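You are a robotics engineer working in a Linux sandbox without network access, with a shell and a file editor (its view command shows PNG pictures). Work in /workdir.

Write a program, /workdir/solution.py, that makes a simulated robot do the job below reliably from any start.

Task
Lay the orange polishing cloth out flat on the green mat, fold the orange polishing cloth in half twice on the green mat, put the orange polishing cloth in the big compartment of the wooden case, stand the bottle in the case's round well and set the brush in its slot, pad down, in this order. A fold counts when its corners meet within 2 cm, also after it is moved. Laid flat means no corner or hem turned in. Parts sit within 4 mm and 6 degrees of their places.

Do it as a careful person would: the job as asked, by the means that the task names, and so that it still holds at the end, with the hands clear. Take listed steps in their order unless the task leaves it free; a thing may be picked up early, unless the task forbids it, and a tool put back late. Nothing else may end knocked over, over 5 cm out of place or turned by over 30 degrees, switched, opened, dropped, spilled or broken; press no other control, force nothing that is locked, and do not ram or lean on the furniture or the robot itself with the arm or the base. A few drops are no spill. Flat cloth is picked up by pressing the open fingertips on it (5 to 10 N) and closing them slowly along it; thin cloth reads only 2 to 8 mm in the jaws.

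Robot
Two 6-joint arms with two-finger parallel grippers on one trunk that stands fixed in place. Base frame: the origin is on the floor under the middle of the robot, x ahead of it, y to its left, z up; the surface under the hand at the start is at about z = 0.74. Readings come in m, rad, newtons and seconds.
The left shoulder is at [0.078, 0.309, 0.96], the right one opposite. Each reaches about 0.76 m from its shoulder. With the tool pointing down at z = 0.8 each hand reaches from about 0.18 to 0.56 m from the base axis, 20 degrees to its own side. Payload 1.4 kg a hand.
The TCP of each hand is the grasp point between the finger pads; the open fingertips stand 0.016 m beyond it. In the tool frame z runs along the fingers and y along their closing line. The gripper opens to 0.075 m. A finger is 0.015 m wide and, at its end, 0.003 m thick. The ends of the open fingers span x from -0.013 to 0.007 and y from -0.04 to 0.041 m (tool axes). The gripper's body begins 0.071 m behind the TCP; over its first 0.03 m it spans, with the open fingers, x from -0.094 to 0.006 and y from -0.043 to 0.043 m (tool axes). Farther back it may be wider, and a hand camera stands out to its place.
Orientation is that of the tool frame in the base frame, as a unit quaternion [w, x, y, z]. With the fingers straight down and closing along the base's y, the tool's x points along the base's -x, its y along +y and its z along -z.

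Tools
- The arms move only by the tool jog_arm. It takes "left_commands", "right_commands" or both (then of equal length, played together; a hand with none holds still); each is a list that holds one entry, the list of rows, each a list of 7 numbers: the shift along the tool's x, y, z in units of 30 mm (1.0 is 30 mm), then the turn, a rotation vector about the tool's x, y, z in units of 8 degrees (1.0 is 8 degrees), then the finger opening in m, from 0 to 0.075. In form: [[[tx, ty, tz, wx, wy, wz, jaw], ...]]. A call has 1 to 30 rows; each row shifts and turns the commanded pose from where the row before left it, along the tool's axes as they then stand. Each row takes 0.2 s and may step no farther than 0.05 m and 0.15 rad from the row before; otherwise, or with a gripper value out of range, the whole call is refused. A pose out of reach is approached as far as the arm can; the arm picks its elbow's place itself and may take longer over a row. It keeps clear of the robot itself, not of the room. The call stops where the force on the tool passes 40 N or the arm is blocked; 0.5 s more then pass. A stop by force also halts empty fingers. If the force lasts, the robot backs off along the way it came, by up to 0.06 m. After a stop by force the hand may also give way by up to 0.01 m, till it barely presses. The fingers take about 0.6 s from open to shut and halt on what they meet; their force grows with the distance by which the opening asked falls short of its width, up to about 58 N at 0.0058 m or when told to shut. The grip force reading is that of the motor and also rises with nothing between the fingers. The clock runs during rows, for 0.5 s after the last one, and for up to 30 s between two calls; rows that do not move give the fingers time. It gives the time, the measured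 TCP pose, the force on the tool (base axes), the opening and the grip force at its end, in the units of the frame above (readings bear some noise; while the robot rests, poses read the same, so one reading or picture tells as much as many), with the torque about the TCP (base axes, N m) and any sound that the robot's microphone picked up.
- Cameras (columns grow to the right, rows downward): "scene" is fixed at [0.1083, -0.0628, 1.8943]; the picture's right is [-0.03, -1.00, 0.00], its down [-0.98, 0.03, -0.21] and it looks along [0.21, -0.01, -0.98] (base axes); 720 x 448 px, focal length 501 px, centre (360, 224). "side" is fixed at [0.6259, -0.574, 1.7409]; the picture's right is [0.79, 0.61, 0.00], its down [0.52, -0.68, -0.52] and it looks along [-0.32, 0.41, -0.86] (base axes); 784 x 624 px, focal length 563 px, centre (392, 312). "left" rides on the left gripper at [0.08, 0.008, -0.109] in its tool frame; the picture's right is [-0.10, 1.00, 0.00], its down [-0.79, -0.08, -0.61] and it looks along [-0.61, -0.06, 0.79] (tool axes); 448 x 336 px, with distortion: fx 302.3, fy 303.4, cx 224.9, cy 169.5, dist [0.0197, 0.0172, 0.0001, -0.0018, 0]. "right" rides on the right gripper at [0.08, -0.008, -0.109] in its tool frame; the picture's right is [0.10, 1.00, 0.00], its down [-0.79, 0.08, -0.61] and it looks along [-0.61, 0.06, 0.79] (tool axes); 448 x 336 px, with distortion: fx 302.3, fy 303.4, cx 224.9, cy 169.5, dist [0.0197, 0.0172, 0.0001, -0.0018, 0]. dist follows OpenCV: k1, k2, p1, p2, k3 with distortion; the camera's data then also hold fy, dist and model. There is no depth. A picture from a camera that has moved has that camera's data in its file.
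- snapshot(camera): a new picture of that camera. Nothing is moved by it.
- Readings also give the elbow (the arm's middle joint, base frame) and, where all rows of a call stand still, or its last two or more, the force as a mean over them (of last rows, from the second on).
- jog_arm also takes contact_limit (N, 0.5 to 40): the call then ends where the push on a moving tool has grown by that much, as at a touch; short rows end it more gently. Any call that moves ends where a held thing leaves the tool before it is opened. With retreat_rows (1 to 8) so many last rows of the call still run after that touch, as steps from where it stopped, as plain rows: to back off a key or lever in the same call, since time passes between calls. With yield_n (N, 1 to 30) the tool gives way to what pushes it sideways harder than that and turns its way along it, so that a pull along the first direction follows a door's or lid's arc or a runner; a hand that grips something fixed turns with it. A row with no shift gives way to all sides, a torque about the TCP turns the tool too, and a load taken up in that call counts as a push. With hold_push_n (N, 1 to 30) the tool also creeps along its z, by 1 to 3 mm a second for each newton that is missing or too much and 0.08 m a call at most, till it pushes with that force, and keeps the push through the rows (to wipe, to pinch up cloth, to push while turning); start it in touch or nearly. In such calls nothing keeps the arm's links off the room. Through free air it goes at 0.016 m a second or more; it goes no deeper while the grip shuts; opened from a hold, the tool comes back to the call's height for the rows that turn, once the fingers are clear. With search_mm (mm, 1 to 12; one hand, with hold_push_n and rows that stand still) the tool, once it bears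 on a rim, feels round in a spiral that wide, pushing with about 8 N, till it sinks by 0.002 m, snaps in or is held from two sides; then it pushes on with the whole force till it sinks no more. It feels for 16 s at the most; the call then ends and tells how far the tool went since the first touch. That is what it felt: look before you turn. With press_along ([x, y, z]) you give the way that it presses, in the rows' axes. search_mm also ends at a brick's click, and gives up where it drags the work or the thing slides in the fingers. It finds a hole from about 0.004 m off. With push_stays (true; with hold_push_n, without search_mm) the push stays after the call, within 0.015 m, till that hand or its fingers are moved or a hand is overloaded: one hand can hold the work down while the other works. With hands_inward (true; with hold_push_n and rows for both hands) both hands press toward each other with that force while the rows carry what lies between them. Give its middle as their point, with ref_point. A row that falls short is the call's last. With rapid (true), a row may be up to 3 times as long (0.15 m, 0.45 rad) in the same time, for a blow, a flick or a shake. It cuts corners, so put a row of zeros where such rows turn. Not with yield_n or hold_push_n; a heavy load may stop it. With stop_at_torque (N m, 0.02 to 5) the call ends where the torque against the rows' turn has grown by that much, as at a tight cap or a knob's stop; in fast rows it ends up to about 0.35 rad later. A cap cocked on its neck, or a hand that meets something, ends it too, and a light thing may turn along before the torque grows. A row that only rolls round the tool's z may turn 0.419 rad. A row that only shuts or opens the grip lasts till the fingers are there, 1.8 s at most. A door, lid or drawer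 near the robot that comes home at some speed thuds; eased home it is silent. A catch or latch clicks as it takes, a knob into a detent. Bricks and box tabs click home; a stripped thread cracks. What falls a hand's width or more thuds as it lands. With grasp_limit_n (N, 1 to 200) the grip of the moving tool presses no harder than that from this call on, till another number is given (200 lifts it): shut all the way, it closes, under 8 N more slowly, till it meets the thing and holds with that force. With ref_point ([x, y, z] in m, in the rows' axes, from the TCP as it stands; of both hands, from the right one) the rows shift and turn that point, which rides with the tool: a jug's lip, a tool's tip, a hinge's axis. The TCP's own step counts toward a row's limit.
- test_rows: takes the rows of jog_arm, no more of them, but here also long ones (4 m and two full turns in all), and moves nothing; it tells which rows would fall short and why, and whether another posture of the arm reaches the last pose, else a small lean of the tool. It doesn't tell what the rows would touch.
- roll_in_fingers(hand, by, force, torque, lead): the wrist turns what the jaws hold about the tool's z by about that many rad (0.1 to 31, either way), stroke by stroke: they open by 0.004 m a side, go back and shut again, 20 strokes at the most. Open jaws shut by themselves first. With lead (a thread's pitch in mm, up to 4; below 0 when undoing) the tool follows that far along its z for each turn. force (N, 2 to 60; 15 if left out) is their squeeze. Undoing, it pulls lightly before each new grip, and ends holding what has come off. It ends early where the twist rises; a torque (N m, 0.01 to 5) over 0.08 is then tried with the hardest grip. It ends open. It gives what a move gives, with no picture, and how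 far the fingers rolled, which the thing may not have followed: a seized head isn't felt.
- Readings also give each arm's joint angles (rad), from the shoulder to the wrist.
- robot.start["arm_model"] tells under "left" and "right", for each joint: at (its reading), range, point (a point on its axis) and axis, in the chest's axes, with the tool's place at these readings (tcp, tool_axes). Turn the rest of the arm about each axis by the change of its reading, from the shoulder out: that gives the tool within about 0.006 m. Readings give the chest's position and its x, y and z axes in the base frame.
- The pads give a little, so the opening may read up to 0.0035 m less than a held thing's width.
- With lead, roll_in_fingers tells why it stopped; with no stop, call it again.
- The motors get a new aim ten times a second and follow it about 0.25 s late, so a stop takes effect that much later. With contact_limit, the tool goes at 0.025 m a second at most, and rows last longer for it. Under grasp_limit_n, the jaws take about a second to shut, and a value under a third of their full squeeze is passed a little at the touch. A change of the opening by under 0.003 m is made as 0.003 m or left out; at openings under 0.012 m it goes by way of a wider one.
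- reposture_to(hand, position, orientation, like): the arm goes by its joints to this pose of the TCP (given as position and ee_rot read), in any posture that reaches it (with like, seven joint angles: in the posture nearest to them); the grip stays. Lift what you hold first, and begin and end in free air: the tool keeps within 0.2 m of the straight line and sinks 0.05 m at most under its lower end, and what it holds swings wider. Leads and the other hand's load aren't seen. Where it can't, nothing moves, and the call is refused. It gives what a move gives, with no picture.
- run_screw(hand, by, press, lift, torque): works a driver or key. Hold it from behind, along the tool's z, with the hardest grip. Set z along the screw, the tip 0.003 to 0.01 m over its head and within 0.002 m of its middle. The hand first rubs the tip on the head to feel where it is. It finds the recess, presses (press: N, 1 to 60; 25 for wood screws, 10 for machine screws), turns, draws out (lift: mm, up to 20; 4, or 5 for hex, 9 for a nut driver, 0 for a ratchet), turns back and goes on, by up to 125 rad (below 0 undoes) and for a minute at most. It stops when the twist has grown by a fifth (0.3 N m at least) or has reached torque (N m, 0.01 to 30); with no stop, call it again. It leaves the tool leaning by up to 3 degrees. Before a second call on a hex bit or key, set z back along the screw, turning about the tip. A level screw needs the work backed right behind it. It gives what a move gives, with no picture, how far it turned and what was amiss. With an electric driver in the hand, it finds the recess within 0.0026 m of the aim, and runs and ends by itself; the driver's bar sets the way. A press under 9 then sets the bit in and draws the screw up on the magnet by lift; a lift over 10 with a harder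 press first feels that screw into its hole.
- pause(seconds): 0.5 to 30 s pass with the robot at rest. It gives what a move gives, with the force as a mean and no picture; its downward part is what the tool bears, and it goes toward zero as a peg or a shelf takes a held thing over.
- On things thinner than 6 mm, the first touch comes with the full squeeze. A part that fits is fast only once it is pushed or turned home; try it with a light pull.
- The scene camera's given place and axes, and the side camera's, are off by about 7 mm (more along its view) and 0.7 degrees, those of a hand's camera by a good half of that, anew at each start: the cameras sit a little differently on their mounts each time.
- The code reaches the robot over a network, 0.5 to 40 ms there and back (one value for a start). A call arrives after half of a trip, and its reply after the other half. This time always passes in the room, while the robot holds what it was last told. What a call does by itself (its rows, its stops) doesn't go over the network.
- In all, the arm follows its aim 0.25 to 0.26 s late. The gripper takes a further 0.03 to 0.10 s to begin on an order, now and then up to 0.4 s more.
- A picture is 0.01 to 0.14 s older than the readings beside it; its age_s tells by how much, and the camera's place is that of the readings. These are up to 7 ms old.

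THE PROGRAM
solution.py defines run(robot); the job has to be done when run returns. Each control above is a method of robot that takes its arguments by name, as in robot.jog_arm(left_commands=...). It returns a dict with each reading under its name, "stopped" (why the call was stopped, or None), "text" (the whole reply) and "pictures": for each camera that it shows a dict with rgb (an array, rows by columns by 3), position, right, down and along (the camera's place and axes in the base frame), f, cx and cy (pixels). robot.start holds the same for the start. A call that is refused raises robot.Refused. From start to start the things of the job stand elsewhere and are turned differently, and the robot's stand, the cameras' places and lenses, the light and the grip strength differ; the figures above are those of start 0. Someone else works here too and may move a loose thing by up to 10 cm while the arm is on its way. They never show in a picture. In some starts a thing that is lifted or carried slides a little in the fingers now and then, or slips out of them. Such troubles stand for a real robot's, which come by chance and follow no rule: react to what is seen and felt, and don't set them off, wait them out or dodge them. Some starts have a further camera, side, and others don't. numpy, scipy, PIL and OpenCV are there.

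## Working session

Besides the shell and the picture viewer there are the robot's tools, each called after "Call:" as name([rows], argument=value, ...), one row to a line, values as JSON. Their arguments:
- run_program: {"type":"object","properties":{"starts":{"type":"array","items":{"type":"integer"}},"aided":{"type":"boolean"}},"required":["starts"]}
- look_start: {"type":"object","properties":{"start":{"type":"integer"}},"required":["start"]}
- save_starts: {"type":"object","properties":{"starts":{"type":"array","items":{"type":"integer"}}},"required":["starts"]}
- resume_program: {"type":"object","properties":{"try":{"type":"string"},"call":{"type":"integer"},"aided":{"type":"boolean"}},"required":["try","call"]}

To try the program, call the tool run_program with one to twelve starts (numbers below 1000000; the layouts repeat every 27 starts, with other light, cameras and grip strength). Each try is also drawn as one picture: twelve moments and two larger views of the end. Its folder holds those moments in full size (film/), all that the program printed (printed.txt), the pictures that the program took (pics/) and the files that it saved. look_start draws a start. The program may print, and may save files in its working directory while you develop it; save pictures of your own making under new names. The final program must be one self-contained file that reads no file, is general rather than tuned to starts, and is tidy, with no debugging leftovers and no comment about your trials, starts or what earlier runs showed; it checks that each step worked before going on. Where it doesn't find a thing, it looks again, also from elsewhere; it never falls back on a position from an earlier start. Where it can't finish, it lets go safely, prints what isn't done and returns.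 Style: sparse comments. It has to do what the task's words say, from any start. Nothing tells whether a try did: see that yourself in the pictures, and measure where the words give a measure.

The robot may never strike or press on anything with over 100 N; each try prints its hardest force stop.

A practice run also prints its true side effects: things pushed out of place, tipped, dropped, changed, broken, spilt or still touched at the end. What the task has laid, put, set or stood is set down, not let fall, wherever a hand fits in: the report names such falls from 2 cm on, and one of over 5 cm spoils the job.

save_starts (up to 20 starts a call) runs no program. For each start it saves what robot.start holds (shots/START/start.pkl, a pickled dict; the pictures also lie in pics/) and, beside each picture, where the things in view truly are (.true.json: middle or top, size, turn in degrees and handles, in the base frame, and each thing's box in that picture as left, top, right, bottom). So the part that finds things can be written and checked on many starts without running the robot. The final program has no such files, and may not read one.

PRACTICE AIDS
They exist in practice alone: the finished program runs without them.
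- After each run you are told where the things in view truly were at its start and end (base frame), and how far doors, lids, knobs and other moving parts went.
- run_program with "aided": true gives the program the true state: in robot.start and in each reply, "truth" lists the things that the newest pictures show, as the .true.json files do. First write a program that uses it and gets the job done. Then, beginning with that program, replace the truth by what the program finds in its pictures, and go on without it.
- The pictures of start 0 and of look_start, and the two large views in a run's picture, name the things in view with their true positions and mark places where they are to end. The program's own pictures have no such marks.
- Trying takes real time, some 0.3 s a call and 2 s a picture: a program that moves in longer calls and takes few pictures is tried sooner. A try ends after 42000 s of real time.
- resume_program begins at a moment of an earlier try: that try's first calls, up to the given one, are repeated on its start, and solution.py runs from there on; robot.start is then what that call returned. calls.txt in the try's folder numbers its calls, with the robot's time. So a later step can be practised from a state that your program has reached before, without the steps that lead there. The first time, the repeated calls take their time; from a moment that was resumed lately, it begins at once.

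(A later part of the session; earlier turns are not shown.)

```bash
cd /workdir && ls src tools && wc -l src/*.py && cat src/a_core.py src/b_hands.py
```

```text
src:
a_core.py
b_hands.py
c_see.py
d_spread.py
dev.py
e_fold.py
exp1.py
exp10.py
exp11.py
exp12.py
exp13.py
exp14.py
exp15.py
exp16.py
exp17.py
exp18.py
exp19.py
exp2.py
exp20.py
exp21.py
exp22.py
exp23.py
exp24.py
exp25.py
exp26.py
exp27.py
exp28.py
exp29.py
exp3.py
exp30.py
exp31.py
exp32.py
exp33.py
exp4.py
exp5.py
exp6.py
exp7.py
exp8.py
exp9.py
exp_cal.py
f_things.py
g_stow.py
k.py
kin0.py
old_fold.py
x_util.py

tools:
build.py
calfit.py
calfit2.py
calfit3.py
calfit4.py
caseortho.py
cl.py
coarse.py
col.py
colfit.py
crop.py
drawshape.py
fittest.py
kp.py
off.py
ortho.py
over.py
overview.py
poses.py
raw.py
seq.py
shapefit.py
side.py
t1.py
t2.py
t3.py
t4.py
t5.py
tile.py
tips.py
tips2.py
zoom.py
   588 src/a_core.py
   168 src/b_hands.py
   122 src/c_see.py
   246 src/d_spread.py
    91 src/dev.py
   132 src/e_fold.py
    47 src/exp1.py
    36 src/exp10.py
    16 src/exp11.py
    21 src/exp12.py
    22 src/exp13.py
     4 src/exp14.py
    15 src/exp15.py
    21 src/exp16.py
    29 src/exp17.py
    18 src/exp18.py
     5 src/exp19.py
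    19 src/exp2.py
    19 src/exp20.py
    30 src/exp21.py
    27 src/exp22.py
    21 src/exp23.py
    21 src/exp24.py
    40 src/exp25.py
    46 src/exp26.py
    66 src/exp27.py
    49 src/exp28.py
    28 src/exp29.py
    60 src/exp3.py
    33 src/exp30.py
    57 src/exp31.py
    51 src/exp32.py
    11 src/exp33.py
    37 src/exp4.py
    25 src/exp5.py
    36 src/exp6.py
    28 src/exp7.py
     5 src/exp8.py
    50 src/exp9.py
    49 src/exp_cal.py
   191 src/f_things.py
   237 src/g_stow.py
    31 src/k.py
    45 src/kin0.py
   167 src/old_fold.py
    54 src/x_util.py
  3114 total
"""Spread, fold and pack the polishing cloth, then stow the bottle and the brush."""
import re
from itertools import chain, product

import cv2
import numpy as np
from scipy import ndimage as ndi
from scipy.spatial import ConvexHull
from scipy.spatial.transform import Rotation

TABLE = 0.74
MAT_HALF = np.array([0.15, 0.18])
OPEN = 0.075
TIP = 0.016
UP = np.array([0.0, 0.0, 1.0])
DOWN = np.diag([-1.0, 1.0, -1.0])


class Failed(Exception):
    pass


class Slipped(Failed):
    pass


# ---------------------------------------------------------------- geometry

def rot(v):
    return cv2.Rodrigues(np.array(v, float))[0]


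def rotvec(R):
    return Rotation.from_matrix(R).as_rotvec()


def norm(v):
    return float(np.linalg.norm(v))


def unit(v):
    v = np.asarray(v, float)
    return v / (np.linalg.norm(v, axis=-1, keepdims=True) + 1e-12)


def heading(v):
    return float(np.arctan2(v[1], v[0]))


def way(angle):
    return np.array([np.cos(angle), np.sin(angle)])


def wrap(angle, period=2 * np.pi):
    return (angle + period / 2) % period - period / 2


def at(xy, height=0.0):
    return np.array([xy[0], xy[1], TABLE + height])


def tool(yaw, tilt=0.0, lean=0.0):
    """Fingers down, closing across `yaw`; tilt swings them towards `yaw`, lean to its left."""
    return rot([0, 0, yaw]) @ rot([lean, 0, 0]) @ rot([0, -tilt, 0]) @ DOWN


def blend(a, b, t):
    return a[0] + (b[0] - a[0]) * t, a[1] @ rot(rotvec(a[1].T @ b[1]) * t)


class View:
    """A picture with the pose of its camera."""

    def __init__(self, pic):
        self.rgb = np.asarray(pic["rgb"])
        self.pos = np.array(pic["position"], float)
        axes = np.array([pic["right"], pic["down"], pic["along"]], float).T
        self.R = Rotation.from_matrix(axes).as_matrix()
        self.K = np.array([[pic["f"], 0, pic["cx"] - 0.5],
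                           [0, pic.get("fy", pic["f"]), pic["cy"] - 0.5], [0, 0, 1]], float)
        self.dist = np.array(pic.get("dist", np.zeros(5)), float)
        self.hidden = np.zeros(self.rgb.shape[:2], np.uint8)

    def hide(self, points):
        hull = cv2.convexHull(np.round(self.project(points)).astype(np.int32))
        cv2.fillConvexPoly(self.hidden, hull, 1)
        cv2.polylines(self.hidden, [hull], True, 1, 4)

    def tones(self, pixels):
        tones = chroma(self.rgb, 0.6 * pixels) * np.float32([2, 1.5, 1])
        return np.where(self.hidden[..., None], np.nan, tones)

    def rays(self, uv):
        uv = np.asarray(uv, float).reshape(-1, 1, 2)
        flat = cv2.undistortPoints(uv, self.K, self.dist).reshape(-1, 2)
        return unit(np.c_[flat, np.ones(len(flat))])

    def hit(self, uv, height=0.0):
        d = self.rays(uv) @ self.R.T
        return self.pos + d * ((TABLE + height - self.pos[2]) / np.minimum(d[:, 2], -1e-3))[:, None]

    def project(self, points):
        c = (np.asarray(points, float) - self.pos) @ self.R
        z = np.maximum(c[..., 2], 1e-3)
        x, y = np.clip(c[..., 0] / z, -3, 3), np.clip(c[..., 1] / z, -3, 3)
        k1, k2, p1, p2, k3 = self.dist
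        r2 = np.minimum(x * x + y * y, 1.5)
        gain = 1 + r2 * (k1 + r2 * (k2 + r2 * k3))
        u = x * gain + 2 * p1 * x * y + p2 * (r2 + 2 * x * x)
        v = y * gain + p1 * (r2 + 2 * y * y) + 2 * p2 * x * y
        uv = np.stack([u * self.K[0, 0] + self.K[0, 2], v * self.K[1, 1] + self.K[1, 2]], -1)
        uv[c[..., 2] < 1e-3] = -1e4
        return uv

    def sample(self, image, points, fill=0.0):
        """Values of `image` where these 3-D points (a 2-D array of them) appear."""
        uv = self.project(points).astype(np.float32)
        return cv2.remap(image.astype(np.float32), uv[..., 0], uv[..., 1], cv2.INTER_LINEAR,
                         borderValue=(fill,) * 4)


class Grid:
    """A square raster on the table: rows run along x, columns along y."""

    def __init__(self, centre, half, step):
        self.step = step
        self.origin = np.array(centre[:2], float) - half
        n = int(round(2 * half / step)) + 1
        self.xy = self.origin + np.stack(np.mgrid[:n, :n], -1) * step

    def points(self, height=0.0):
        return np.dstack([self.xy, np.full(self.xy.shape[:2], TABLE + height)])

    def cell(self, xy):
        return (np.asarray(xy, float)[..., :2] - self.origin) / self.step

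    def value(self, image, xy):
        c = self.cell(xy)
        flat = ndi.map_coordinates(image.astype(np.float32), c.reshape(-1, 2).T, order=1)
        return flat.reshape(c.shape[:-1])


# ---------------------------------------------------------------- arms

REST = np.array([0, 0, np.pi / 2, np.pi / 2, np.pi / 2, 0])
LOW = np.array([-2.58, -1.53, 0.50, -1.535, 0.035, -2.059])
HIGH = np.array([2.58, 2.05, 3.05, 1.535, 3.106, 2.059])
WRIST = np.array([-0.044, 0, -0.1663])
FINGERTIPS = np.array([[0.0056, -0.0396, TIP], [0.0056, 0.0396, TIP]])
FINGER = [np.array([(x, y, z) for z, low, high, thick in part for x in (low, high) for y in (0, thick)]) for part in (
    ((TIP, -0.013, 0.007, 0.004), (-0.005, -0.02, 0.008, 0.008)),
    ((-0.005, -0.02, 0.008, 0.008), (-0.07, -0.04, 0.02, 0.03)))]
SAG = np.radians([0, 0.033, 0.06, 0.22, 0.2, 0])
STIFFNESS = np.array([80, 80, 80, 10, 10, 10])
PLAY = np.radians([0, 0, 0, 0.08, 0.14, 0])
# base shift and tilt, six joint zeros, camera shift and turn
PRIOR = np.array([0.014, 0.012, 0.003, 0.004, 0.014, 0.012, 0.008, 0.01, 0.035, 0.025, 0.06,
                  0.006, 0.004, 0.007, 0.007, 0.005, 0.005])


class Arm:
    """Kinematics of one arm, as read from the motors and as calibrated against the mat."""

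    def __init__(self, side, start):
        self.side = side
        self.sign = s = 1 if side == "left" else -1
        self.base = np.array([0.06, 0.3 * s])
        self.pivots = np.array([[0.06, 0, 0.9191], [0.08, 0, 0.96], [0.08, 0, 1.224], [0.325, 0, 1.284],
                                [0.3645, 0, 1.21], [0.325, 0, 1.1747]]) + [0, 0.3 * s, 0]
        self.axes = np.array([[0, 0, -s], [0, 1, 0], [0, 1, 0], [0, 1, 0], [s, 0, 0], [0, 0, s]], float)
        self.rest_tcp = np.array([0.281, 0.3 * s, 1.0437])
        self.lens = np.array([0.0802, 0.0078, -0.1102] if s > 0 else [0.0792, -0.0067, -0.1089])
        self.lens_axes = rot(np.radians([-28.45, -31.36, 91.71] if s > 0 else [-30.55, -27.72, 81.04]))
        self.error = np.zeros(len(PRIOR))
        self.jaw = OPEN
        self.holding = 0.0
        self.body = 0.0
        self.read(start)
        self.command = self.reading

    def read(self, reply):
        w, x, y, z = reply[self.side + "_ee_rot"]
        self.reading = (np.array(reply[self.side + "_position"], float),
                        Rotation.from_quat([x, y, z, w]).as_matrix())
        self.q = np.array(reply[self.side + "_joint angles"], float)[[0, 1, 3, 4, 5, 6]]
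        self.width = reply[self.side + "_grip_width"]
        self.grip = reply[self.side + "_grasp_force"]
        self.force = np.array(reply.get(self.side + "_mean force", reply[self.side + "_wrist_force"]), float)

    def chain(self, q, R=np.eye(3), t=np.zeros(3)):
        pivots, axes = np.zeros((6, 3)), np.zeros((6, 3))
        for i, (o, a) in enumerate(zip(self.pivots, self.axes)):
            pivots[i], axes[i] = R @ o + t, R @ a
            turn = rot(a * (q[i] - REST[i]))
            R, t = R @ turn, t + R @ (o - turn @ o)
        return (R @ self.rest_tcp + t, R @ DOWN), pivots, axes

    def joints(self, pose):
        """Joint angles for a pose, and how far (rad) they stay inside their ranges."""
        p, R = pose
        w = p + R @ WRIST - [*self.base, 0.96]
        yaw = np.arctan2(w[1], w[0])
        M = rot([0, 0, -yaw]) @ R @ DOWN
        pitch, swing = np.arctan2(M[0, 2], M[2, 2]), np.arcsin(np.clip(-M[1, 2], -1, 1))
        roll = np.arctan2(M[1, 0], M[1, 1])
        r, z = np.hypot(w[0], w[1]) - 0.02 + 0.074 * np.sin(pitch), w[2] + 0.074 * np.cos(pitch)
        upper, fore = 0.264, np.hypot(0.245, 0.06)
        c = (r * r + z * z - upper ** 2 - fore ** 2) / (2 * upper * fore)
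        bend = np.arccos(np.clip(c, -1, 1))
        shoulder = np.arctan2(r, z) - np.arctan2(fore * np.sin(bend), upper + fore * np.cos(bend))
        elbow = bend - np.arctan2(0.245, 0.06)
        s = self.sign
        q = np.array([-s * yaw, shoulder, elbow, pitch - shoulder - elbow, s * swing, s * roll]) + REST
        return q, min(((q - LOW) * [1, 1, 0.4, 1, 1, 1]).min(), (HIGH - q).min()) - 10 * max(c - 1, 0)

    def true_chain(self, q):
        (p, R), o, a = self.chain(q)
        wrist = p + R @ WRIST
        masses = np.array([1.2, 1.0, 0.45, 0.4, 0.35, 0.75])
        centres = np.array([(o[1] + o[2]) / 2, (o[2] + o[3]) / 2, o[3], (o[3] + wrist) / 2, wrist,
                            p + R @ [-0.035, 0, -0.09]])
        load = np.zeros(6)
        for i, first in ((1, 0), (2, 1), (3, 3), (4, 4)):
            arm = masses[first:] @ (centres[first:] - o[i])
            load[i] = 9.81 * (a[i, 1] * arm[0] - a[i, 0] * arm[1])
        e = self.error
        tilt = rot([e[3], e[4], 0])
        q = q + e[5:11] + SAG * load + PLAY * np.tanh(load / 0.1)
        return self.chain(q, tilt, e[:3] + self.pivots[0] - tilt @ self.pivots[0])

    def true(self, pose):
        """Where the tool really is when the motors read `pose`."""
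        q = self.joints(pose)[0]
        (p0, R0), (p1, R1) = self.chain(q)[0], self.true_chain(q)[0]
        return p1 + pose[0] - p0, R1 @ rot(rotvec(R0.T @ pose[1]))

    def nominal(self, pose):
        guess = pose
        for _ in range(3):
            p, R = self.true(guess)
            guess = guess[0] + pose[0] - p, rot(rotvec(pose[1] @ R.T @ guess[1]))
        return guess

    def margin(self, pose):
        rough = self.joints(pose)[1]
        return self.joints(self.nominal(pose))[1] if -0.3 < rough < 0.35 else rough

    @property
    def pose(self):
        return self.true(self.reading)

    @property
    def aim(self):
        return self.true(self.command)

    def pressing(self, pose, newtons, point=(0, 0, TIP)):
        """The command under which this point of the tool at `pose` bears straight down with this force."""
        q = self.joints(self.nominal(pose))[0]
        (p, R), o, a = self.chain(q)
        return self.chain(q - newtons * np.cross(a, p + R @ point - o)[:, 2] / STIFFNESS)[0]

    def bearing(self, xy):
        return heading(np.asarray(xy)[:2] - self.base)

    def camera(self, pose):
        e = self.error
        return pose[0] + pose[1] @ (self.lens + e[11:14]), pose[1] @ self.lens_axes @ rot(e[14:])

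    def place(self, view):
        """Gives a hand picture the true pose of its camera."""
        if not hasattr(view, "reading"):
            R = view.R @ self.lens_axes.T
            view.reading = (view.pos - R @ self.lens, R)
        view.tool = self.true(view.reading)
        view.pos, view.R = self.camera(view.tool)
        return view

    def calibrate(self, views, mat):
        edges = [(v, v.rays(uv)) for v in views for uv in [mat_edge(v)] if len(uv) > 10]
        tips = find_fingertips(views)
        if len(edges) < 4:
            return False
        loose = np.linalg.inv(np.diag(np.repeat([0.0004, 0.0012], 3) ** 2))
        for k in range(12):
            H, g = np.diag(1 / PRIOR ** 2), -self.error / PRIOR ** 2
            misses = []
            for view, rays in edges:
                self.place(view)
                r, J = mat.misfit(view.pos, view.R, rays)
                misses.append(np.abs(r))
                _, o, a = self.true_chain(self.joints(view.reading)[0])
                o, a = np.vstack([o[0], o[0], o]), np.vstack([np.eye(3)[:2], a])
                T = np.zeros((6, len(PRIOR)))
                T[:3, :3], T[:3, 3:11], T[3:, 3:11] = np.eye(3), np.cross(a, view.pos - o).T, a.T
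                T[:3, 11:14], T[3:, 14:] = view.tool[1], view.R
                Jw = J / (1.44 * (1 + (r / max(1.0, 30 * 0.5 ** k)) ** 2))[:, None]
                keep = T.T @ loose @ np.linalg.inv(loose + J.T @ Jw)
                H += keep @ J.T @ Jw @ T
                g -= keep @ Jw.T @ r
            for tip, ray in zip(FINGERTIPS, tips):
                axes = self.lens_axes @ rot(self.error[14:])
                c = axes.T @ (tip - self.lens - self.error[11:14])
                P = np.array([[1, 0, -c[0] / c[2]], [0, 1, -c[1] / c[2]]]) / c[2] / 0.0018
                J = np.zeros((2, len(PRIOR)))
                J[:, 11:14], J[:, 14:] = -P @ axes.T, P @ np.cross(np.eye(3), c)
                r = (c[:2] / c[2] - ray[:2] / ray[2]) / 0.0018
                w = 1 / (1 + (norm(r) / max(4.0, 100 * 0.5 ** k)) ** 2)
                H += w * J.T @ J
                g -= w * J.T @ r
            self.error = self.error + np.linalg.solve(H, g)
        for view in views:
            self.place(view)
        self.fit = np.median(np.concatenate(misses))
        return self.fit < 0.8


def find_fingertips(views):
    light = np.median([v.rgb.astype(np.float32).sum(2) for v in views], 0)
    found = []
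    for left in (90, 250):
        patch = light[85:190, left:left + 110]
        dark = cv2.resize(patch, None, fx=4, fy=4) < np.percentile(patch, [3, 60]).mean()
        v, u = np.nonzero(largest(dark))
        top = v < v.min() + 6
        found.append([(u[top].mean() + 0.5) / 4 - 0.5 + left, v.min() / 4 + 84.5])
    return views[0].rays(found)


def largest(mask):
    labels, count = ndi.label(mask)
< truncated lines 460-584 >
..., own in plan.items()}
                 for i in range(max(len(own) for own in plan.values()))]
        resumed = 0
        while steps:
            rows, reached = {arm: [] for arm in plan}, []
            done = 0
            while done < len(steps) and len(reached) < 30:
                parts = 1
                for arm, ((p, R), _) in steps[done].items():
                    p0, R0 = arm.command
                    parts = max(parts, np.ceil(max(norm(p - p0) / 0.048, norm(rotvec(R0.T @ R)) / 0.145)))
                for arm, (pose, arm.jaw) in steps[done].items():
                    (p0, R0), (p, R) = arm.command, blend(arm.command, pose, 1 / parts)
                    row = np.r_[R0.T @ (p - p0) / 0.03, np.degrees(rotvec(R0.T @ R)) / 8]
                    rows[arm].append([*np.where(np.abs(row) < 1e-6, 0, row).tolist(), float(arm.jaw)])
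                    arm.command = p, R
                reached.append(done)
                done += parts == 1
            reply = self.robot.jog_arm(**{arm.side + "_commands": [rows[arm]] for arm in plan}, **options)
            self.text = reply["text"]  # DEV
            short = bool(reply["stopped"]) or "out of reach" in reply["text"]
            for arm in self.arms:
                arm.read(reply)
                if arm in plan and short:
                    arm.command = arm.reading
            for arm in self.arms:
                if arm.holding and arm.width < arm.holding:
                    arm.holding = 0.0
                    raise Slipped("the %s hand lost its hold" % arm.side)
            if short:
                row = re.search(r"row (\d+)", str(reply["stopped"]))
                resumed += 1
                if "left the tool" not in str(reply["stopped"]) or resumed > 3:
                    return False
                done = reached[min(int(row.group(1)) if row else 1, len(reached)) - 1]
            steps = steps[done:]
        return True

    def move(self, goals, speed=0.2, jaw=None, rest=0, **options):
        """Takes each arm through its list of true poses, all in step, on straight lines."""
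        goals = {arm: [poses] if isinstance(poses, tuple) else poses for arm, poses in goals.items()}
        plan = {arm: [] for arm in goals}
        last = {arm: arm.aim for arm in goals}
        for i in range(max(len(poses) for poses in goals.values())):
            ends = {arm: poses[min(i, len(poses) - 1)] for arm, poses in goals.items()}
            count = max(max(norm(ends[a][0] - last[a][0]) / (0.2 * min(speed, 0.21)),
                            norm(rotvec(last[a][1].T @ ends[a][1])) / min(0.125, speed)) for a in goals)
            count = max(1, int(np.ceil(count)))
            for arm in goals:
                width = arm.jaw if jaw is None else jaw
                plan[arm] += [(arm.nominal(blend(last[arm], ends[arm], (k + 1) / count)), width)
                              for k in range(count)]
            last = ends
        for steps in plan.values():
            steps += steps[-1:] * rest
        return self.send(plan, **options)

    def swing(self, goals, jaw=None, rest=1):
        """Like move, but through free air by the joints, so that no pose on the way is out of reach."""
        spans = {arm: (arm.joints(arm.command)[0], arm.joints(arm.nominal(pose))[0]) for arm, pose in goals.items()}
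        count = 1
        for arm, (q0, q1) in spans.items():
            poses = [arm.chain(q0 + (q1 - q0) * t)[0] for t in np.linspace(0, 1, 9)]
            for (p0, R0), (p1, R1) in zip(poses, poses[1:]):
                count = max(count, int(np.ceil(8 * max(norm(p1 - p0) / 0.045, norm(rotvec(R0.T @ R1)) / 0.14))))
        plan = {}
        for arm, (q0, q1) in spans.items():
            q1 = np.clip(q1, LOW + 0.02, HIGH - 0.02)
            plan[arm] = [(arm.chain(q0 + (q1 - q0) * min(k + 1, count) / count)[0], arm.jaw if jaw is None else jaw)
                         for k in range(count + rest)]
        return self.send(plan)

    def grip(self, arms, jaw, rows=1, **options):
        return self.send({arm: [(arm.command, arm.jaw + (jaw - arm.jaw) * (k + 1) / rows) for k in range(rows)]
                          for arm in arms}, **options)

    def look(self, camera):
        name = camera.side if isinstance(camera, Arm) else camera
        view = View(self.robot.snapshot(camera=name)["pictures"][name])
        view.wood = self.wood.get(name)
        if isinstance(camera, Arm):
            camera.place(view)
            view.hidden[262:, 70:] = 1
            for side, part in product((1, -1), FINGER):
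                view.hide(view.tool[0] + ((part + [0, camera.width / 2, 0]) * [1, side, 1]) @ view.tool[1].T)
        elif self.fixed[name] is not None:
            view.pos, view.R = self.fixed[name]
        return view

    def overview(self):
        return [self.look(name) for name in self.fixed]

    def home(self, arm):
        return np.array([0.27, 0.42 * arm.sign, 0.98]), tool(0.45 * arm.sign, 0.1)

    def park(self, *arms):
        self.swing({arm: self.home(arm) for arm in arms or self.arms})

    def survey_poses(self, arm, count):
        """Well spread poses from which the hand camera sees the edges of the mat."""
        options = []
        for yaw, tilt, lean, far in product(np.linspace(-1.2, 1.2, 9), np.linspace(-0.4, 0.5, 6),
                                            (-0.35, 0, 0.35), (0.33, 0.40, 0.47)):
            R = tool(arm.bearing(self.mat.centre) + yaw, tilt, lean)
            sight = R @ unit([-0.4, 0, 0.9])
            p = at(self.mat.centre) - far * sight - R @ arm.lens
            q, margin = arm.joints((p, R))
            if margin > 0.1 and sight[2] < -0.6 and p[2] > 0.9 and p[0] > 0.24 and p[1] * arm.sign > -0.14:
                options.append((q * [2, 1.5, 1.5, 1, 1.5, 0.7], (p, R)))
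        chosen = [min(options, key=lambda o: o[0][5])]
        while len(chosen) < count:
            chosen.append(max(options, key=lambda o: min(norm(o[0] - c[0]) for c in chosen)))
        return [pose for _, pose in sorted(chosen, key=lambda o: o[0][5])]

    def calibrate(self):
        self.park()
        views = self.overview()
        self.mat = find_mat(views)
        for name, view in zip(self.fixed, views):
            self.mat.align(view)
            self.fixed[name] = view.pos, view.R
            self.wood[name] = self.mat.table_colour([view])
        for arm in self.arms:
            views = []
            for count in (8, 13):
                for pose in self.survey_poses(arm, count):
                    self.swing({arm: pose})
                    views.append(self.look(arm))
                if arm.calibrate(views, self.mat):
                    break
            else:
                raise Failed("the %s hand's camera does not agree with the mat" % arm.side)
            self.wood[arm.side] = self.mat.table_colour(views)
            self.park(arm)


# ---------------------------------------------------------------- fingertips on the table

POINT = np.array([0.005, 0, TIP])
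HULL = np.array([[0.115, 0.03, -0.085], [0.115, -0.03, -0.085], [-0.094, 0.043, -0.071],
                 [-0.094, -0.043, -0.071], [0.006, 0.043, -0.071], [0.006, -0.043, -0.071]])
BALLS = np.array([[-0.01, 0, -0.035, 0.028], [-0.045, 0, -0.1, 0.055], [-0.045, 0, -0.165, 0.067],
                  [-0.05, 0, -0.23, 0.065], [0.085, 0, -0.11, 0.035]])
ROLL = 1.8
GAP = 0.046


def tipped(xy, height, R):
    """The pose that puts the fingertips at this place."""
    return at(xy, height) - R @ POINT, R


def tip(arm):
    p, R = arm.pose
    return p + R @ POINT - at([0, 0])


def facing(R):
    """The yaw of an orientation, whatever its lean."""
    axis = np.cross(R[:, 2], -UP)
    upright = rot(unit(axis) * np.arctan2(norm(axis), -R[2, 2])) @ R
    return heading(-upright[:, 0])


def clear(rig, pose):
    """Whether the gripper's body and camera keep off the table, the things on it and the trunk."""
    p, R = pose
    hull = p + HULL @ R.T - at([0, 0])
    floor = np.zeros(len(hull))
    for centre, half, top in rig.obstacles:
        floor = np.where((np.abs(hull[:, :2] - centre) < half + 0.02).all(1), np.maximum(floor, top), floor)
    wrist = p + R @ WRIST
    return (hull[:, 2] - floor).min() > 0.008 and (wrist[0] > 0.22 or wrist[2] > 1.03)


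def apart(poses):
    """The gap between the two hands."""
    sets = []
    for arm, (p, R) in poses.items():
        pivots = arm.chain(arm.joints((p, R))[0])[1]
        sets.append((np.vstack([p + BALLS[:, :3] @ R.T, pivots[3], (pivots[2] + pivots[3]) / 2]),
                     np.r_[BALLS[:, 3], 0.053, 0.045]))
    (a, ra), (b, rb) = sets
    return (np.linalg.norm(a[:, None] - b, axis=2) - ra[:, None] - rb).min()


def rollable(arm, xy, yaw):
    return arm.bearing(xy) + np.clip(wrap(yaw - arm.bearing(xy)), -ROLL, ROLL)


def reach(rig, arm, xy, height, yaw, least=0.0, skew=0.0):
    """Fingertips at this place, leaning by `least` or as much more as is needed; `skew` keeps the wrist to its side."""
    out = arm.bearing(xy) - arm.sign * skew
    axis = np.array([np.sin(out), -np.cos(out), 0])
    upright, best = tool(rollable(arm, xy, yaw)), None
    for tilt in np.r_[np.arange(least, 1.45, 0.04), np.arange(least - 0.04, -0.6, -0.04)]:
        pose = tipped(xy, height, rot(tilt * axis) @ upright)
        margin = arm.margin(pose) if clear(rig, pose) else -9
        if margin > 0.12:
            return pose
        if best is None or margin > best[0]:
            best = margin, pose
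    return best[1]


def carry(rig, paths, speed=0.2, least=0.3, skew=0.0, **options):
    """Takes fingertips through waypoints (x, y, height, yaw); `least` and `skew` hold for both hands, or come in pairs."""
    least, skew = (dict(zip(rig.arms, np.broadcast_to(value, 2))) for value in (least, skew))
    last = {arm: np.r_[arm.aim[0] + arm.aim[1] @ POINT - at([0, 0]), facing(arm.aim[1])] for arm in paths}
    tilt = {arm: np.arccos(min(1, -arm.aim[1][2, 2])) for arm in paths}
    goals = {arm: [] for arm in paths}
    for i in range(max(len(path) for path in paths.values())):
        ends = {arm: np.array(path[min(i, len(path) - 1)], float) for arm, path in paths.items()}
        for arm in paths:
            for w in (last[arm], ends[arm]):
                w[3] = rollable(arm, w, w[3])
        count = max(max(norm(ends[a][:3] - last[a][:3]) / (0.2 * speed), abs(ends[a][3] - last[a][3]) / 0.11)
                    for a in paths)
        count = max(1, int(np.ceil(count)))
        for arm, k in product(paths, range(count)):
            w = last[arm] + (ends[arm] - last[arm]) * (k + 1) / count
            tilt[arm] += np.clip(least[arm] - tilt[arm], -0.07, 0.07)
            goals[arm].append(reach(rig, arm, w[:2], w[2], w[3], tilt[arm], skew[arm]))
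        last = ends
    return rig.move(goals, speed=0.21, **options)


def pinch_tool(rig, arm, xy, ridge, slack=0.7, least=0.0, beside=None, flips=(0, np.pi)):
    """An orientation that sets both fingertips down, about `ridge` running between them, or None."""
    out, other = arm.bearing(xy), rig.other(arm)
    options = product(flips, np.linspace(-slack, slack, 2 * int(slack / 0.1) + 1), np.arange(least, 0.66, 0.05))
    options = sorted(options, key=lambda o: 2 * abs(o[1]) + 1.2 * o[2] + 0.3 * abs(wrap(ridge + o[0] + o[1] - out)))
    for margin, (flip, turn, tilt) in product((0.1, 0.04), options):
        yaw = ridge + flip + turn
        if abs(wrap(yaw - out)) < ROLL:
            R = tool(yaw, tilt * np.sign(np.cos(yaw - out)))
            low = tipped(xy, 0, R)
            if (arm.margin(low) > margin and arm.margin(tipped(xy, 0.03, R)) > margin - 0.02 and clear(rig, low)
                    and apart({arm: low, other: beside or other.aim}) > 0.015):
                return R
    return None


def hover(rig, places, gap, height=0.07):
    """Holds each hand over its place so that its camera has the place in sight."""
    poses = {}
    for arm, (xy, R) in places.items():
        sight = R @ unit([-0.36, 0, 1])
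        p = at(xy) - R @ arm.lens
        poses[arm] = p + sight * (TABLE + height - (p + R @ POINT)[2]) / sight[2], R
        if arm.margin(poses[arm]) < 0.02 or not clear(rig, poses[arm]):
            poses[arm] = reach(rig, arm, xy, height, facing(R), np.arccos(min(1, -R[2, 2])))
    return rig.swing(poses, jaw=gap)


def pinch(rig, places, gap=GAP, push=6.0, floor=0.0, rows=4):
    """Each arm presses its open fingertips on the cloth at its (xy, orientation) and shuts them."""
    down = {arm: [tipped(xy, floor + h, R) for h in (0.03, 0.008)] for arm, (xy, R) in places.items()}
    if not rig.move(down, speed=0.12, jaw=gap):
        return False
    rig.send({arm: [(arm.pressing(tipped(xy, floor, R), f), gap) for f in np.linspace(0, push, 4)]
              for arm, (xy, R) in places.items()})
    rig.grip(list(places), 0, rows)
    rig.move({arm: tipped(xy, floor + 0.015, R) for arm, (xy, R) in places.items()}, speed=0.1)
    for arm in places:
        arm.holding = 0.0007 if arm.width > 0.0007 else 0.0
    return all(arm.holding for arm in places)


def let_go(rig, arms, gap=0.025):
    for arm in arms:
        arm.holding = 0.0
    rig.grip(arms, gap)
    carry(rig, {arm: [[*tip(arm)[:2], max(tip(arm)[2], 0.09), facing(arm.aim[1])]] for arm in arms}, speed=0.15)


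def iron(rig, places, gap=GAP + 0.004, shift=(0, 0), push=2.5):
    """Undoes a pinch: the fingertips bear lightly on the cloth and spread it as they open."""
    rig.move({arm: tipped(xy, 0.006, R) for arm, (xy, R) in places.items()}, speed=0.1)
    for arm in places:
        arm.holding = 0.0
    rig.send({arm: [(arm.pressing(tipped(xy + t * np.array(shift), 0, R), push), t * gap)
                    for t in (0, 0, 0.25, 0.5, 0.75, 1, 1)] for arm, (xy, R) in places.items()})
    rig.move({arm: [tipped(xy + shift, h, R) for h in (0.01, 0.04)] for arm, (xy, R) in places.items()}, speed=0.12)


def stroke(rig, strokes):
    """Each arm sets its shut fingertips on the cloth and drags it along its (from, to, force)."""
    tools = {}
    for arm, (start, end, _) in strokes.items():
        far = max(start, end, key=lambda xy: norm(xy - arm.base))
        yaw = arm.bearing(far) - 1.5 * arm.sign * (norm(far - arm.base) > 0.57)
        tools[arm] = reach(rig, arm, far, 0.01, yaw, 0.3)[1]
    rig.swing({arm: reach(rig, arm, strokes[arm][0], 0.06, facing(R), np.arccos(-R[2, 2]))
               for arm, R in tools.items()}, jaw=0)
    rig.move({arm: [tipped(strokes[arm][0], h, R) for h in (0.03, 0.006)] for arm, R in tools.items()}, speed=0.12)
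    count = 1 + int(max(norm(end - start) for start, end, _ in strokes.values()) / 0.01)
    shares = np.r_[0, 0, np.arange(1, count + 1) / count, 1]
    rig.send({arm: [(arm.pressing(tipped(start + (end - start) * t, 0, tools[arm]), push), 0) for t in shares]
              for arm, (start, end, push) in strokes.items()})
    rig.move({arm: [tipped(strokes[arm][1], h, R) for h in (0.01, 0.03)] for arm, R in tools.items()}, speed=0.12)
    rig.park()
```

```bash
cd /workdir && cat src/e_fold.py src/dev.py
```

```text
# ---------------------------------------------------------------- folding and packing the cloth

STRIP, SQUARE = (SIDE, SIDE / 2), (SIDE / 2, SIDE / 2)


def unmoved(rig, arm, shape):
    """Whether the hand's camera still finds the cloth where the survey did."""
    view = rig.look(arm)
    cloth, bare = (view.sample(mask, shape.grid.points(0.004)) > 0.5 for mask in cloth_pixels(view))
    depth = ndi.distance_transform_edt(shape.mask) - ndi.distance_transform_edt(~shape.mask)
    depth *= shape.grid.step
    wrong = bare & (depth > 0.012) | cloth & (depth < -0.012) & (depth > -0.03)
    print('   unmoved', arm.side, int(wrong.sum() * shape.grid.step ** 2 * 1e6))  # DEV
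    return wrong.sum() * shape.grid.step ** 2 < 0.0005


def fold_once(rig, shape):
    """Both hands lift the cloth by its middle line, give it a quarter turn and lay one half on the other."""
    mat, places = rig.mat, {}
    centre, yaw, _ = shape.misfit((SIDE, SIDE))
    for arm, inset, least in ((rig.left, 0.014, 0.15), (rig.right, 0.028, 0.0)):
        xy = centre + arm.sign * way(yaw + np.pi / 2) * (SIDE / 2 - inset)
        R = pinch_tool(rig, arm, xy, yaw - np.pi / 2, 0.3, least, rig.home(rig.other(arm)), [0])
        if R is None:
            print('   no tool', arm.side)  # DEV
            return False
        print('   tool %s yaw %.2f tilt %.2f' % (arm.side, facing(R), np.arccos(-R[2, 2])))  # DEV
        places[arm], arm.body = (xy, R), wrap(yaw - facing(R))
    if not hover(rig, places, GAP) or not all(unmoved(rig, arm, shape) for arm in places):
        return False
    if not pinch(rig, places, GAP, 7.0, rows=8):
        iron(rig, places)
        return False
    say(rig, 'pinched1')  # DEV
    span = between(rig) + 0.006

    def go(path, **options):
        carry(rig, {arm: [[*(xy + arm.sign * span / 2 * way(turn + np.pi / 2)), height, turn - arm.body]
                          for xy, height, turn in path] for arm in rig.arms}, least=(0.6, 0.2),
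              skew=(-0.65, 0), **options)

    crease = mat.point(np.clip(0.5 - mat.centre[0], -0.018, -0.005), np.clip(-0.13 - mat.centre[1], -0.15, -0.015))
    left, turn = way(mat.yaw + np.pi / 2), mat.yaw + np.pi / 2
    middle = (tip(rig.left) + tip(rig.right))[:2] / 2
    go([(middle, 0.135, yaw)], speed=0.1)
    go([(middle + (crease + 0.18 * left - middle) * t, 0.135, yaw + (turn - yaw) * t) for t in np.linspace(0, 1, 9)[1:]],
       speed=0.12, rest=4)
    say(rig, 'hang1')  # DEV
    arc = (0.165, 0.105), (0.11, 0.09), (0.06, 0.06), (0.025, 0.03), (0, 0.008)
    go([(crease + s * left, height, turn) for s, height in arc], speed=0.1, rest=1)
    all3(rig, 'f'); say(rig, 'down1')  # DEV
    for arm in rig.arms:
        arm.holding = 0.0
    rig.grip(rig.arms, 0.02, 2)
    go([(crease - s * left, height, turn) for s, height in ((0.035, 0.01), (0.045, 0.07))], speed=0.08)
    all3(rig, 'f')  # DEV
    return True


def nip(rig, arm, xy, inward, depth, least=0.0, within=0.015):
    """Takes all layers of a corner: the fingertips stand on the mat either side of it and sweep it up."""
    gap = min(OPEN, 2 * depth + (0.032 if least else 0.05))
    R = pinch_tool(rig, arm, xy + depth * inward, heading(inward), 0.3, least, flips=[0])
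    if R is None or not hover(rig, {arm: (xy, R)}, gap):
        print('   no tool', arm.side)  # DEV
        return False
    seen = closer(rig, arm, xy, inward, within)
    if seen is None:
        return False
    print('   nip', arm.side, 'miss', mm(np.sort(np.linalg.norm(own(rig)[:, :2] - seen[0], axis=1))), 'yaw %.2f tilt %.2f' % (facing(R), np.arccos(-R[2, 2])))  # DEV
    return pinch(rig, {arm: (seen[0] + depth * inward, R)}, gap, 5.0, rows=7)


def fold_twice(rig, shape, deep=0.01, shallow=0.013):
    """Hangs the strip by its near end, draws its tail out on the mat and brings the held end back on to it."""
    left, right, mat = rig.left, rig.right, rig.mat
    corners, yaw = shape.box()[0], shape.misfit(STRIP)[1]
    depth = {left: deep, right: shallow}
    if not nip(rig, left, corners[-1, 1], way(yaw - np.pi / 4), deep):
        return False
    shot(rig, left, 'f')  # DEV
    rig.move({left: reach(rig, left, tip(left)[:2], 0.012, facing(left.aim[1]), 0.6, 0.7)}, speed=0.1)
    shot(rig, left, 'f'); say(rig, 'free corners held')  # DEV
    if not nip(rig, right, corners[-1, -1] + 0.015 * way(yaw + np.pi / 2), way(yaw + np.pi / 4), shallow, 0.4, 0.03):
        return False
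    shot(rig, right, 'f'); say(rig, 'held2', shape=None)  # DEV
    return lay_double(rig, depth, yaw)


def lay_double(rig, depth, yaw):
    left, right, mat = rig.left, rig.right, rig.mat

    span = between(rig) + 0.004
    print('    span', mm(span))  # DEV

    def go(ends, path, **options):
        ahead, middle = heading(ends[left] - ends[right]) - np.pi / 2, (ends[left] + ends[right]) / 2
        carry(rig, {arm: [[*(middle + (s + 0.012) * way(ahead) + arm.sign * span / 2 * way(ahead + np.pi / 2)), height,
                           ahead - arm.sign * np.pi / 4] for s, height in path] for arm in rig.arms},
              least=0.62, skew=0.65, **options)
        print('    apart', mm(apart({a: a.aim for a in rig.arms})), [a.force.round(0).tolist() for a in rig.arms])  # DEV

    middle = (tip(left) + tip(right))[:2] / 2 - 0.012 * way(yaw)
    go({arm: middle + arm.sign * SIDE / 4 * way(yaw + np.pi / 2) for arm in rig.arms}, [(0.01, 0.06), (0.05, 0.16)], speed=0.15)
    x, y = np.clip(0.38 - mat.centre[0], -0.115, -0.05), np.clip(-0.02 - mat.centre[1], -0.09, 0.09)
    ends = {arm: mat.point(x, y + arm.sign * SIDE / 4) for arm in rig.arms}
    go(ends, [(-0.065, 0.245)], speed=0.15, rest=4)
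    say(rig, 'hang2')  # DEV
    go(ends, [(-0.01, 0.19), (0.12, 0.085)], speed=0.12)
    corners = survey(rig).box()[0]
    ends = {arm: corners[-1, arm.sign] for arm in rig.arms}
    say(rig, 'far %s' % [mm(xy - mat.centre) for xy in ends.values()], True)  # DEV
    go(ends, [(0.11, 0.09), (0.07, 0.06), (0.03, 0.04)], speed=0.1)
    all3(rig, 'f'); say(rig, 'near', ends=[ends[left], ends[right]])  # DEV
    go(ends, [(0.0, 0.018)], speed=0.08, rest=1)
    all3(rig, 'f'); say(rig, 'down')  # DEV
    ahead = heading(ends[left] - ends[right]) - np.pi / 2
    right.holding = 0.0
    rig.grip([right], 0.03, 3)
    carry(rig, {right: [[*(tip(right)[:2] - 0.02 * way(ahead + np.pi / 4)), 0.07, ahead + np.pi / 4]]}, least=0.55, skew=0.6, speed=0.1)
    rig.park(right)
    inward = way(ahead - np.pi / 4)
    R = tool(heading(inward), 0.6)
    rig.move({left: tipped(ends[left] + depth[left] * inward, 0.012, R)}, speed=0.1, rest=1)
    all3(rig, 'f'); say(rig, 'down L')  # DEV
    left.holding = 0.0
    rig.grip([left], 0.045, 4)
    rig.move({left: [tipped(ends[left] + s * inward, h, R) for s, h in ((0.0, 0.014), (-0.02, 0.07))]}, speed=0.1)
    all3(rig, 'f'); say(rig, 'free')  # DEV
    return True


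# ---- DEV
import pickle, base64, time as _time
np.set_printoptions(precision=3, suppress=True, linewidth=170)
import builtins
def print(*a, **k):
    with open('log.txt', 'a') as f: builtins.print(*a, file=f, **k)
LIMIT = 600
class Spy:
    def __init__(s, robot):
        s.r = robot; s.start = robot.start; s.Refused = robot.Refused; s.truth = {}; s.n = 0; s.t = 0
        s.note(robot.start)
    def note(s, r):
        for x in r.get('truth', []): s.truth[x['name']] = x
        s.t = r.get('time', s.t)
    def __getattr__(s, k):
        def f(**kw):
            if s.t > LIMIT: raise Failed('dev limit')
            r = getattr(s.r, k)(**kw); s.n += 1; s.note(r)
            if k == 'jog_arm':
                for l in r['text'].split('\n'):
                    if 'out of reach' in l: print('   !', s.n, l[:170])
                if r['stopped'] and 'contact_limit' not in kw: print('   ! stopped', s.n, r['stopped'])
            return r
        return f
def tru(rig, P):
    P = np.array(P, float); m = np.array(rig.robot.truth['green mat']['top'])
    P[..., :2] = (P[..., :2] - m[:2]) @ rig.mat.R[:2, :2].T + rig.mat.centre
    return P
def own(rig): return tru(rig, rig.robot.truth['orange polishing cloth']['own_corners'])
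def mm(v): return np.round(np.asarray(v) * 1000).astype(int).tolist()
_states = {}
def checkpoint(rig, **extra):
    _states[rig.robot.n] = dict(mat=(rig.mat.centre, rig.mat.yaw), fixed=rig.fixed, wood=rig.wood, obstacles=rig.obstacles, extra=extra, truth=dict(rig.robot.truth),
        arms=[(a.error, a.command, a.jaw, a.holding, a.body) for a in rig.arms])
    pickle.dump(_states, open('state.pkl', 'wb'))
def say(rig, what, look=False, **extra):
    if look: keep(rig, what, rig.overview()[::-1])
    checkpoint(rig, **extra)
    t = rig.robot.truth.get('orange polishing cloth')
    if t is None or what in ('over', 'stowed', 'cal'): print('[%d %.0fs] %s' % (rig.robot.n, rig.robot.t, what)); return
    print('[%d %.0fs] %s open %.2f top %d' % (rig.robot.n, rig.robot.t, what, t['lies_open'], 1000 * (t['top_z'] - TABLE)),
          str(mm(own(rig) - at(rig.mat.centre))).replace(' ', ''), 'w', mm([a.width * 10 for a in rig.arms]))
    if t['top_z'] < 0.7: raise Failed('fell')
def begin(robot):
    rig = Rig(Spy(robot))
    if RESUME:
        now = np.r_[rig.left.reading[0], rig.right.reading[0]]
        def off(z):
            a, b = z[1]['truth'].get('orange polishing cloth'), rig.robot.truth.get('orange polishing cloth')
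            return norm(np.r_[z[1]['arms'][0][1][0], z[1]['arms'][1][1][0]] - now) + (norm(np.array(a['own_corners']) - b['own_corners']) if b else 0)
        n, s = min(pickle.loads(base64.b64decode(RESUME)), key=off)
        if 'orange polishing cloth' not in rig.robot.truth:
            rig.robot.snapshot(camera='scene'); n, s = min(pickle.loads(base64.b64decode(RESUME)), key=off); n += 1
        rig.mat = Mat(*s['mat']); rig.fixed = s['fixed']; rig.robot.n = n
        rig.robot.truth = {**s['truth'], **rig.robot.truth}
        for a, z in zip(rig.arms, s['arms']): a.error, a.command, a.jaw, a.holding, a.body = z
        rig.wood, rig.obstacles = s['wood'], s['obstacles']
        rig.extra = s['extra']
    else:
        rig.calibrate(); say(rig, 'cal')
    return rig
def run(robot):
    try: main(robot)
    except Exception:
        import traceback; print('EXC', traceback.format_exc().strip().split('\n')[-1], [(f.name, f.lineno) for f in traceback.extract_tb(__import__('sys').exc_info()[2])][1:-2])
_data = []
def keep(rig, label, views, **extra):
    t = rig.robot.truth.get('orange polishing cloth')
    _data.append(dict(label=label, n=rig.robot.n, views=[dict(v.__dict__) for v in views], mat=(rig.mat.centre, rig.mat.yaw), own=own(rig) if t else None,
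                      truth=dict(rig.robot.truth), tips=[tip(a) if a.holding else None for a in rig.arms], **extra))
    pickle.dump(_data[-1], open('d%03d.pkl' % len(_data), 'wb'))
def tell(rig, what, thing, view=None):
    name = {'Bottle': 'cleaner bottle', 'Brush': 'record brush', 'Case': 'wooden case'}[type(thing).__name__]
    t = rig.robot.truth.get(name)
    if view is not None: keep(rig, what, [view], thing=(type(thing).__name__, thing.p, thing.R))
    if t is None: print('  [%d] %s %s' % (rig.robot.n, what, name), mm(thing.p), 's%.2f' % thing.score); return
    c = thing.p + thing.R[:, 2] * {'Bottle': 0.049, 'Brush': 0.015, 'Case': 0.018}[type(thing).__name__]
    T = tru(rig, t['centre'])
    cs = rig.robot.truth.get('wooden case')
    print('  [%d] %-9s %-6s err %s s%.2f tilt %.1f/%s yaw %.1f/%s' % (rig.robot.n, what, name.split()[-1], np.round((c - T) * 1000, 1), thing.score, np.degrees(np.arccos(min(1, thing.R[2, 2]))), t['tilt'],
          np.degrees(heading(thing.R[:, 0]) - rig.mat.yaw), t['yaw'] + 90), 'in case', mm(np.array(t['centre']) - [*cs['centre'][:2], TABLE]) if cs else '')
def shot(rig, arm, label): keep(rig, label, [rig.look(arm)])
def all3(rig, label, third='side'):
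    for cam in (rig.left, rig.right, third if third in rig.fixed else 'scene'): shot(rig, cam, label)
def closeups(rig, what):
    rig.park(); views = rig.overview()[::-1]
    c = at(tru(rig, rig.robot.truth['orange polishing cloth']['centre']))
    keep(rig, what, views + [inspect(rig, rig.left, c, 0.17)])
    rig.park(); say(rig, what)
```

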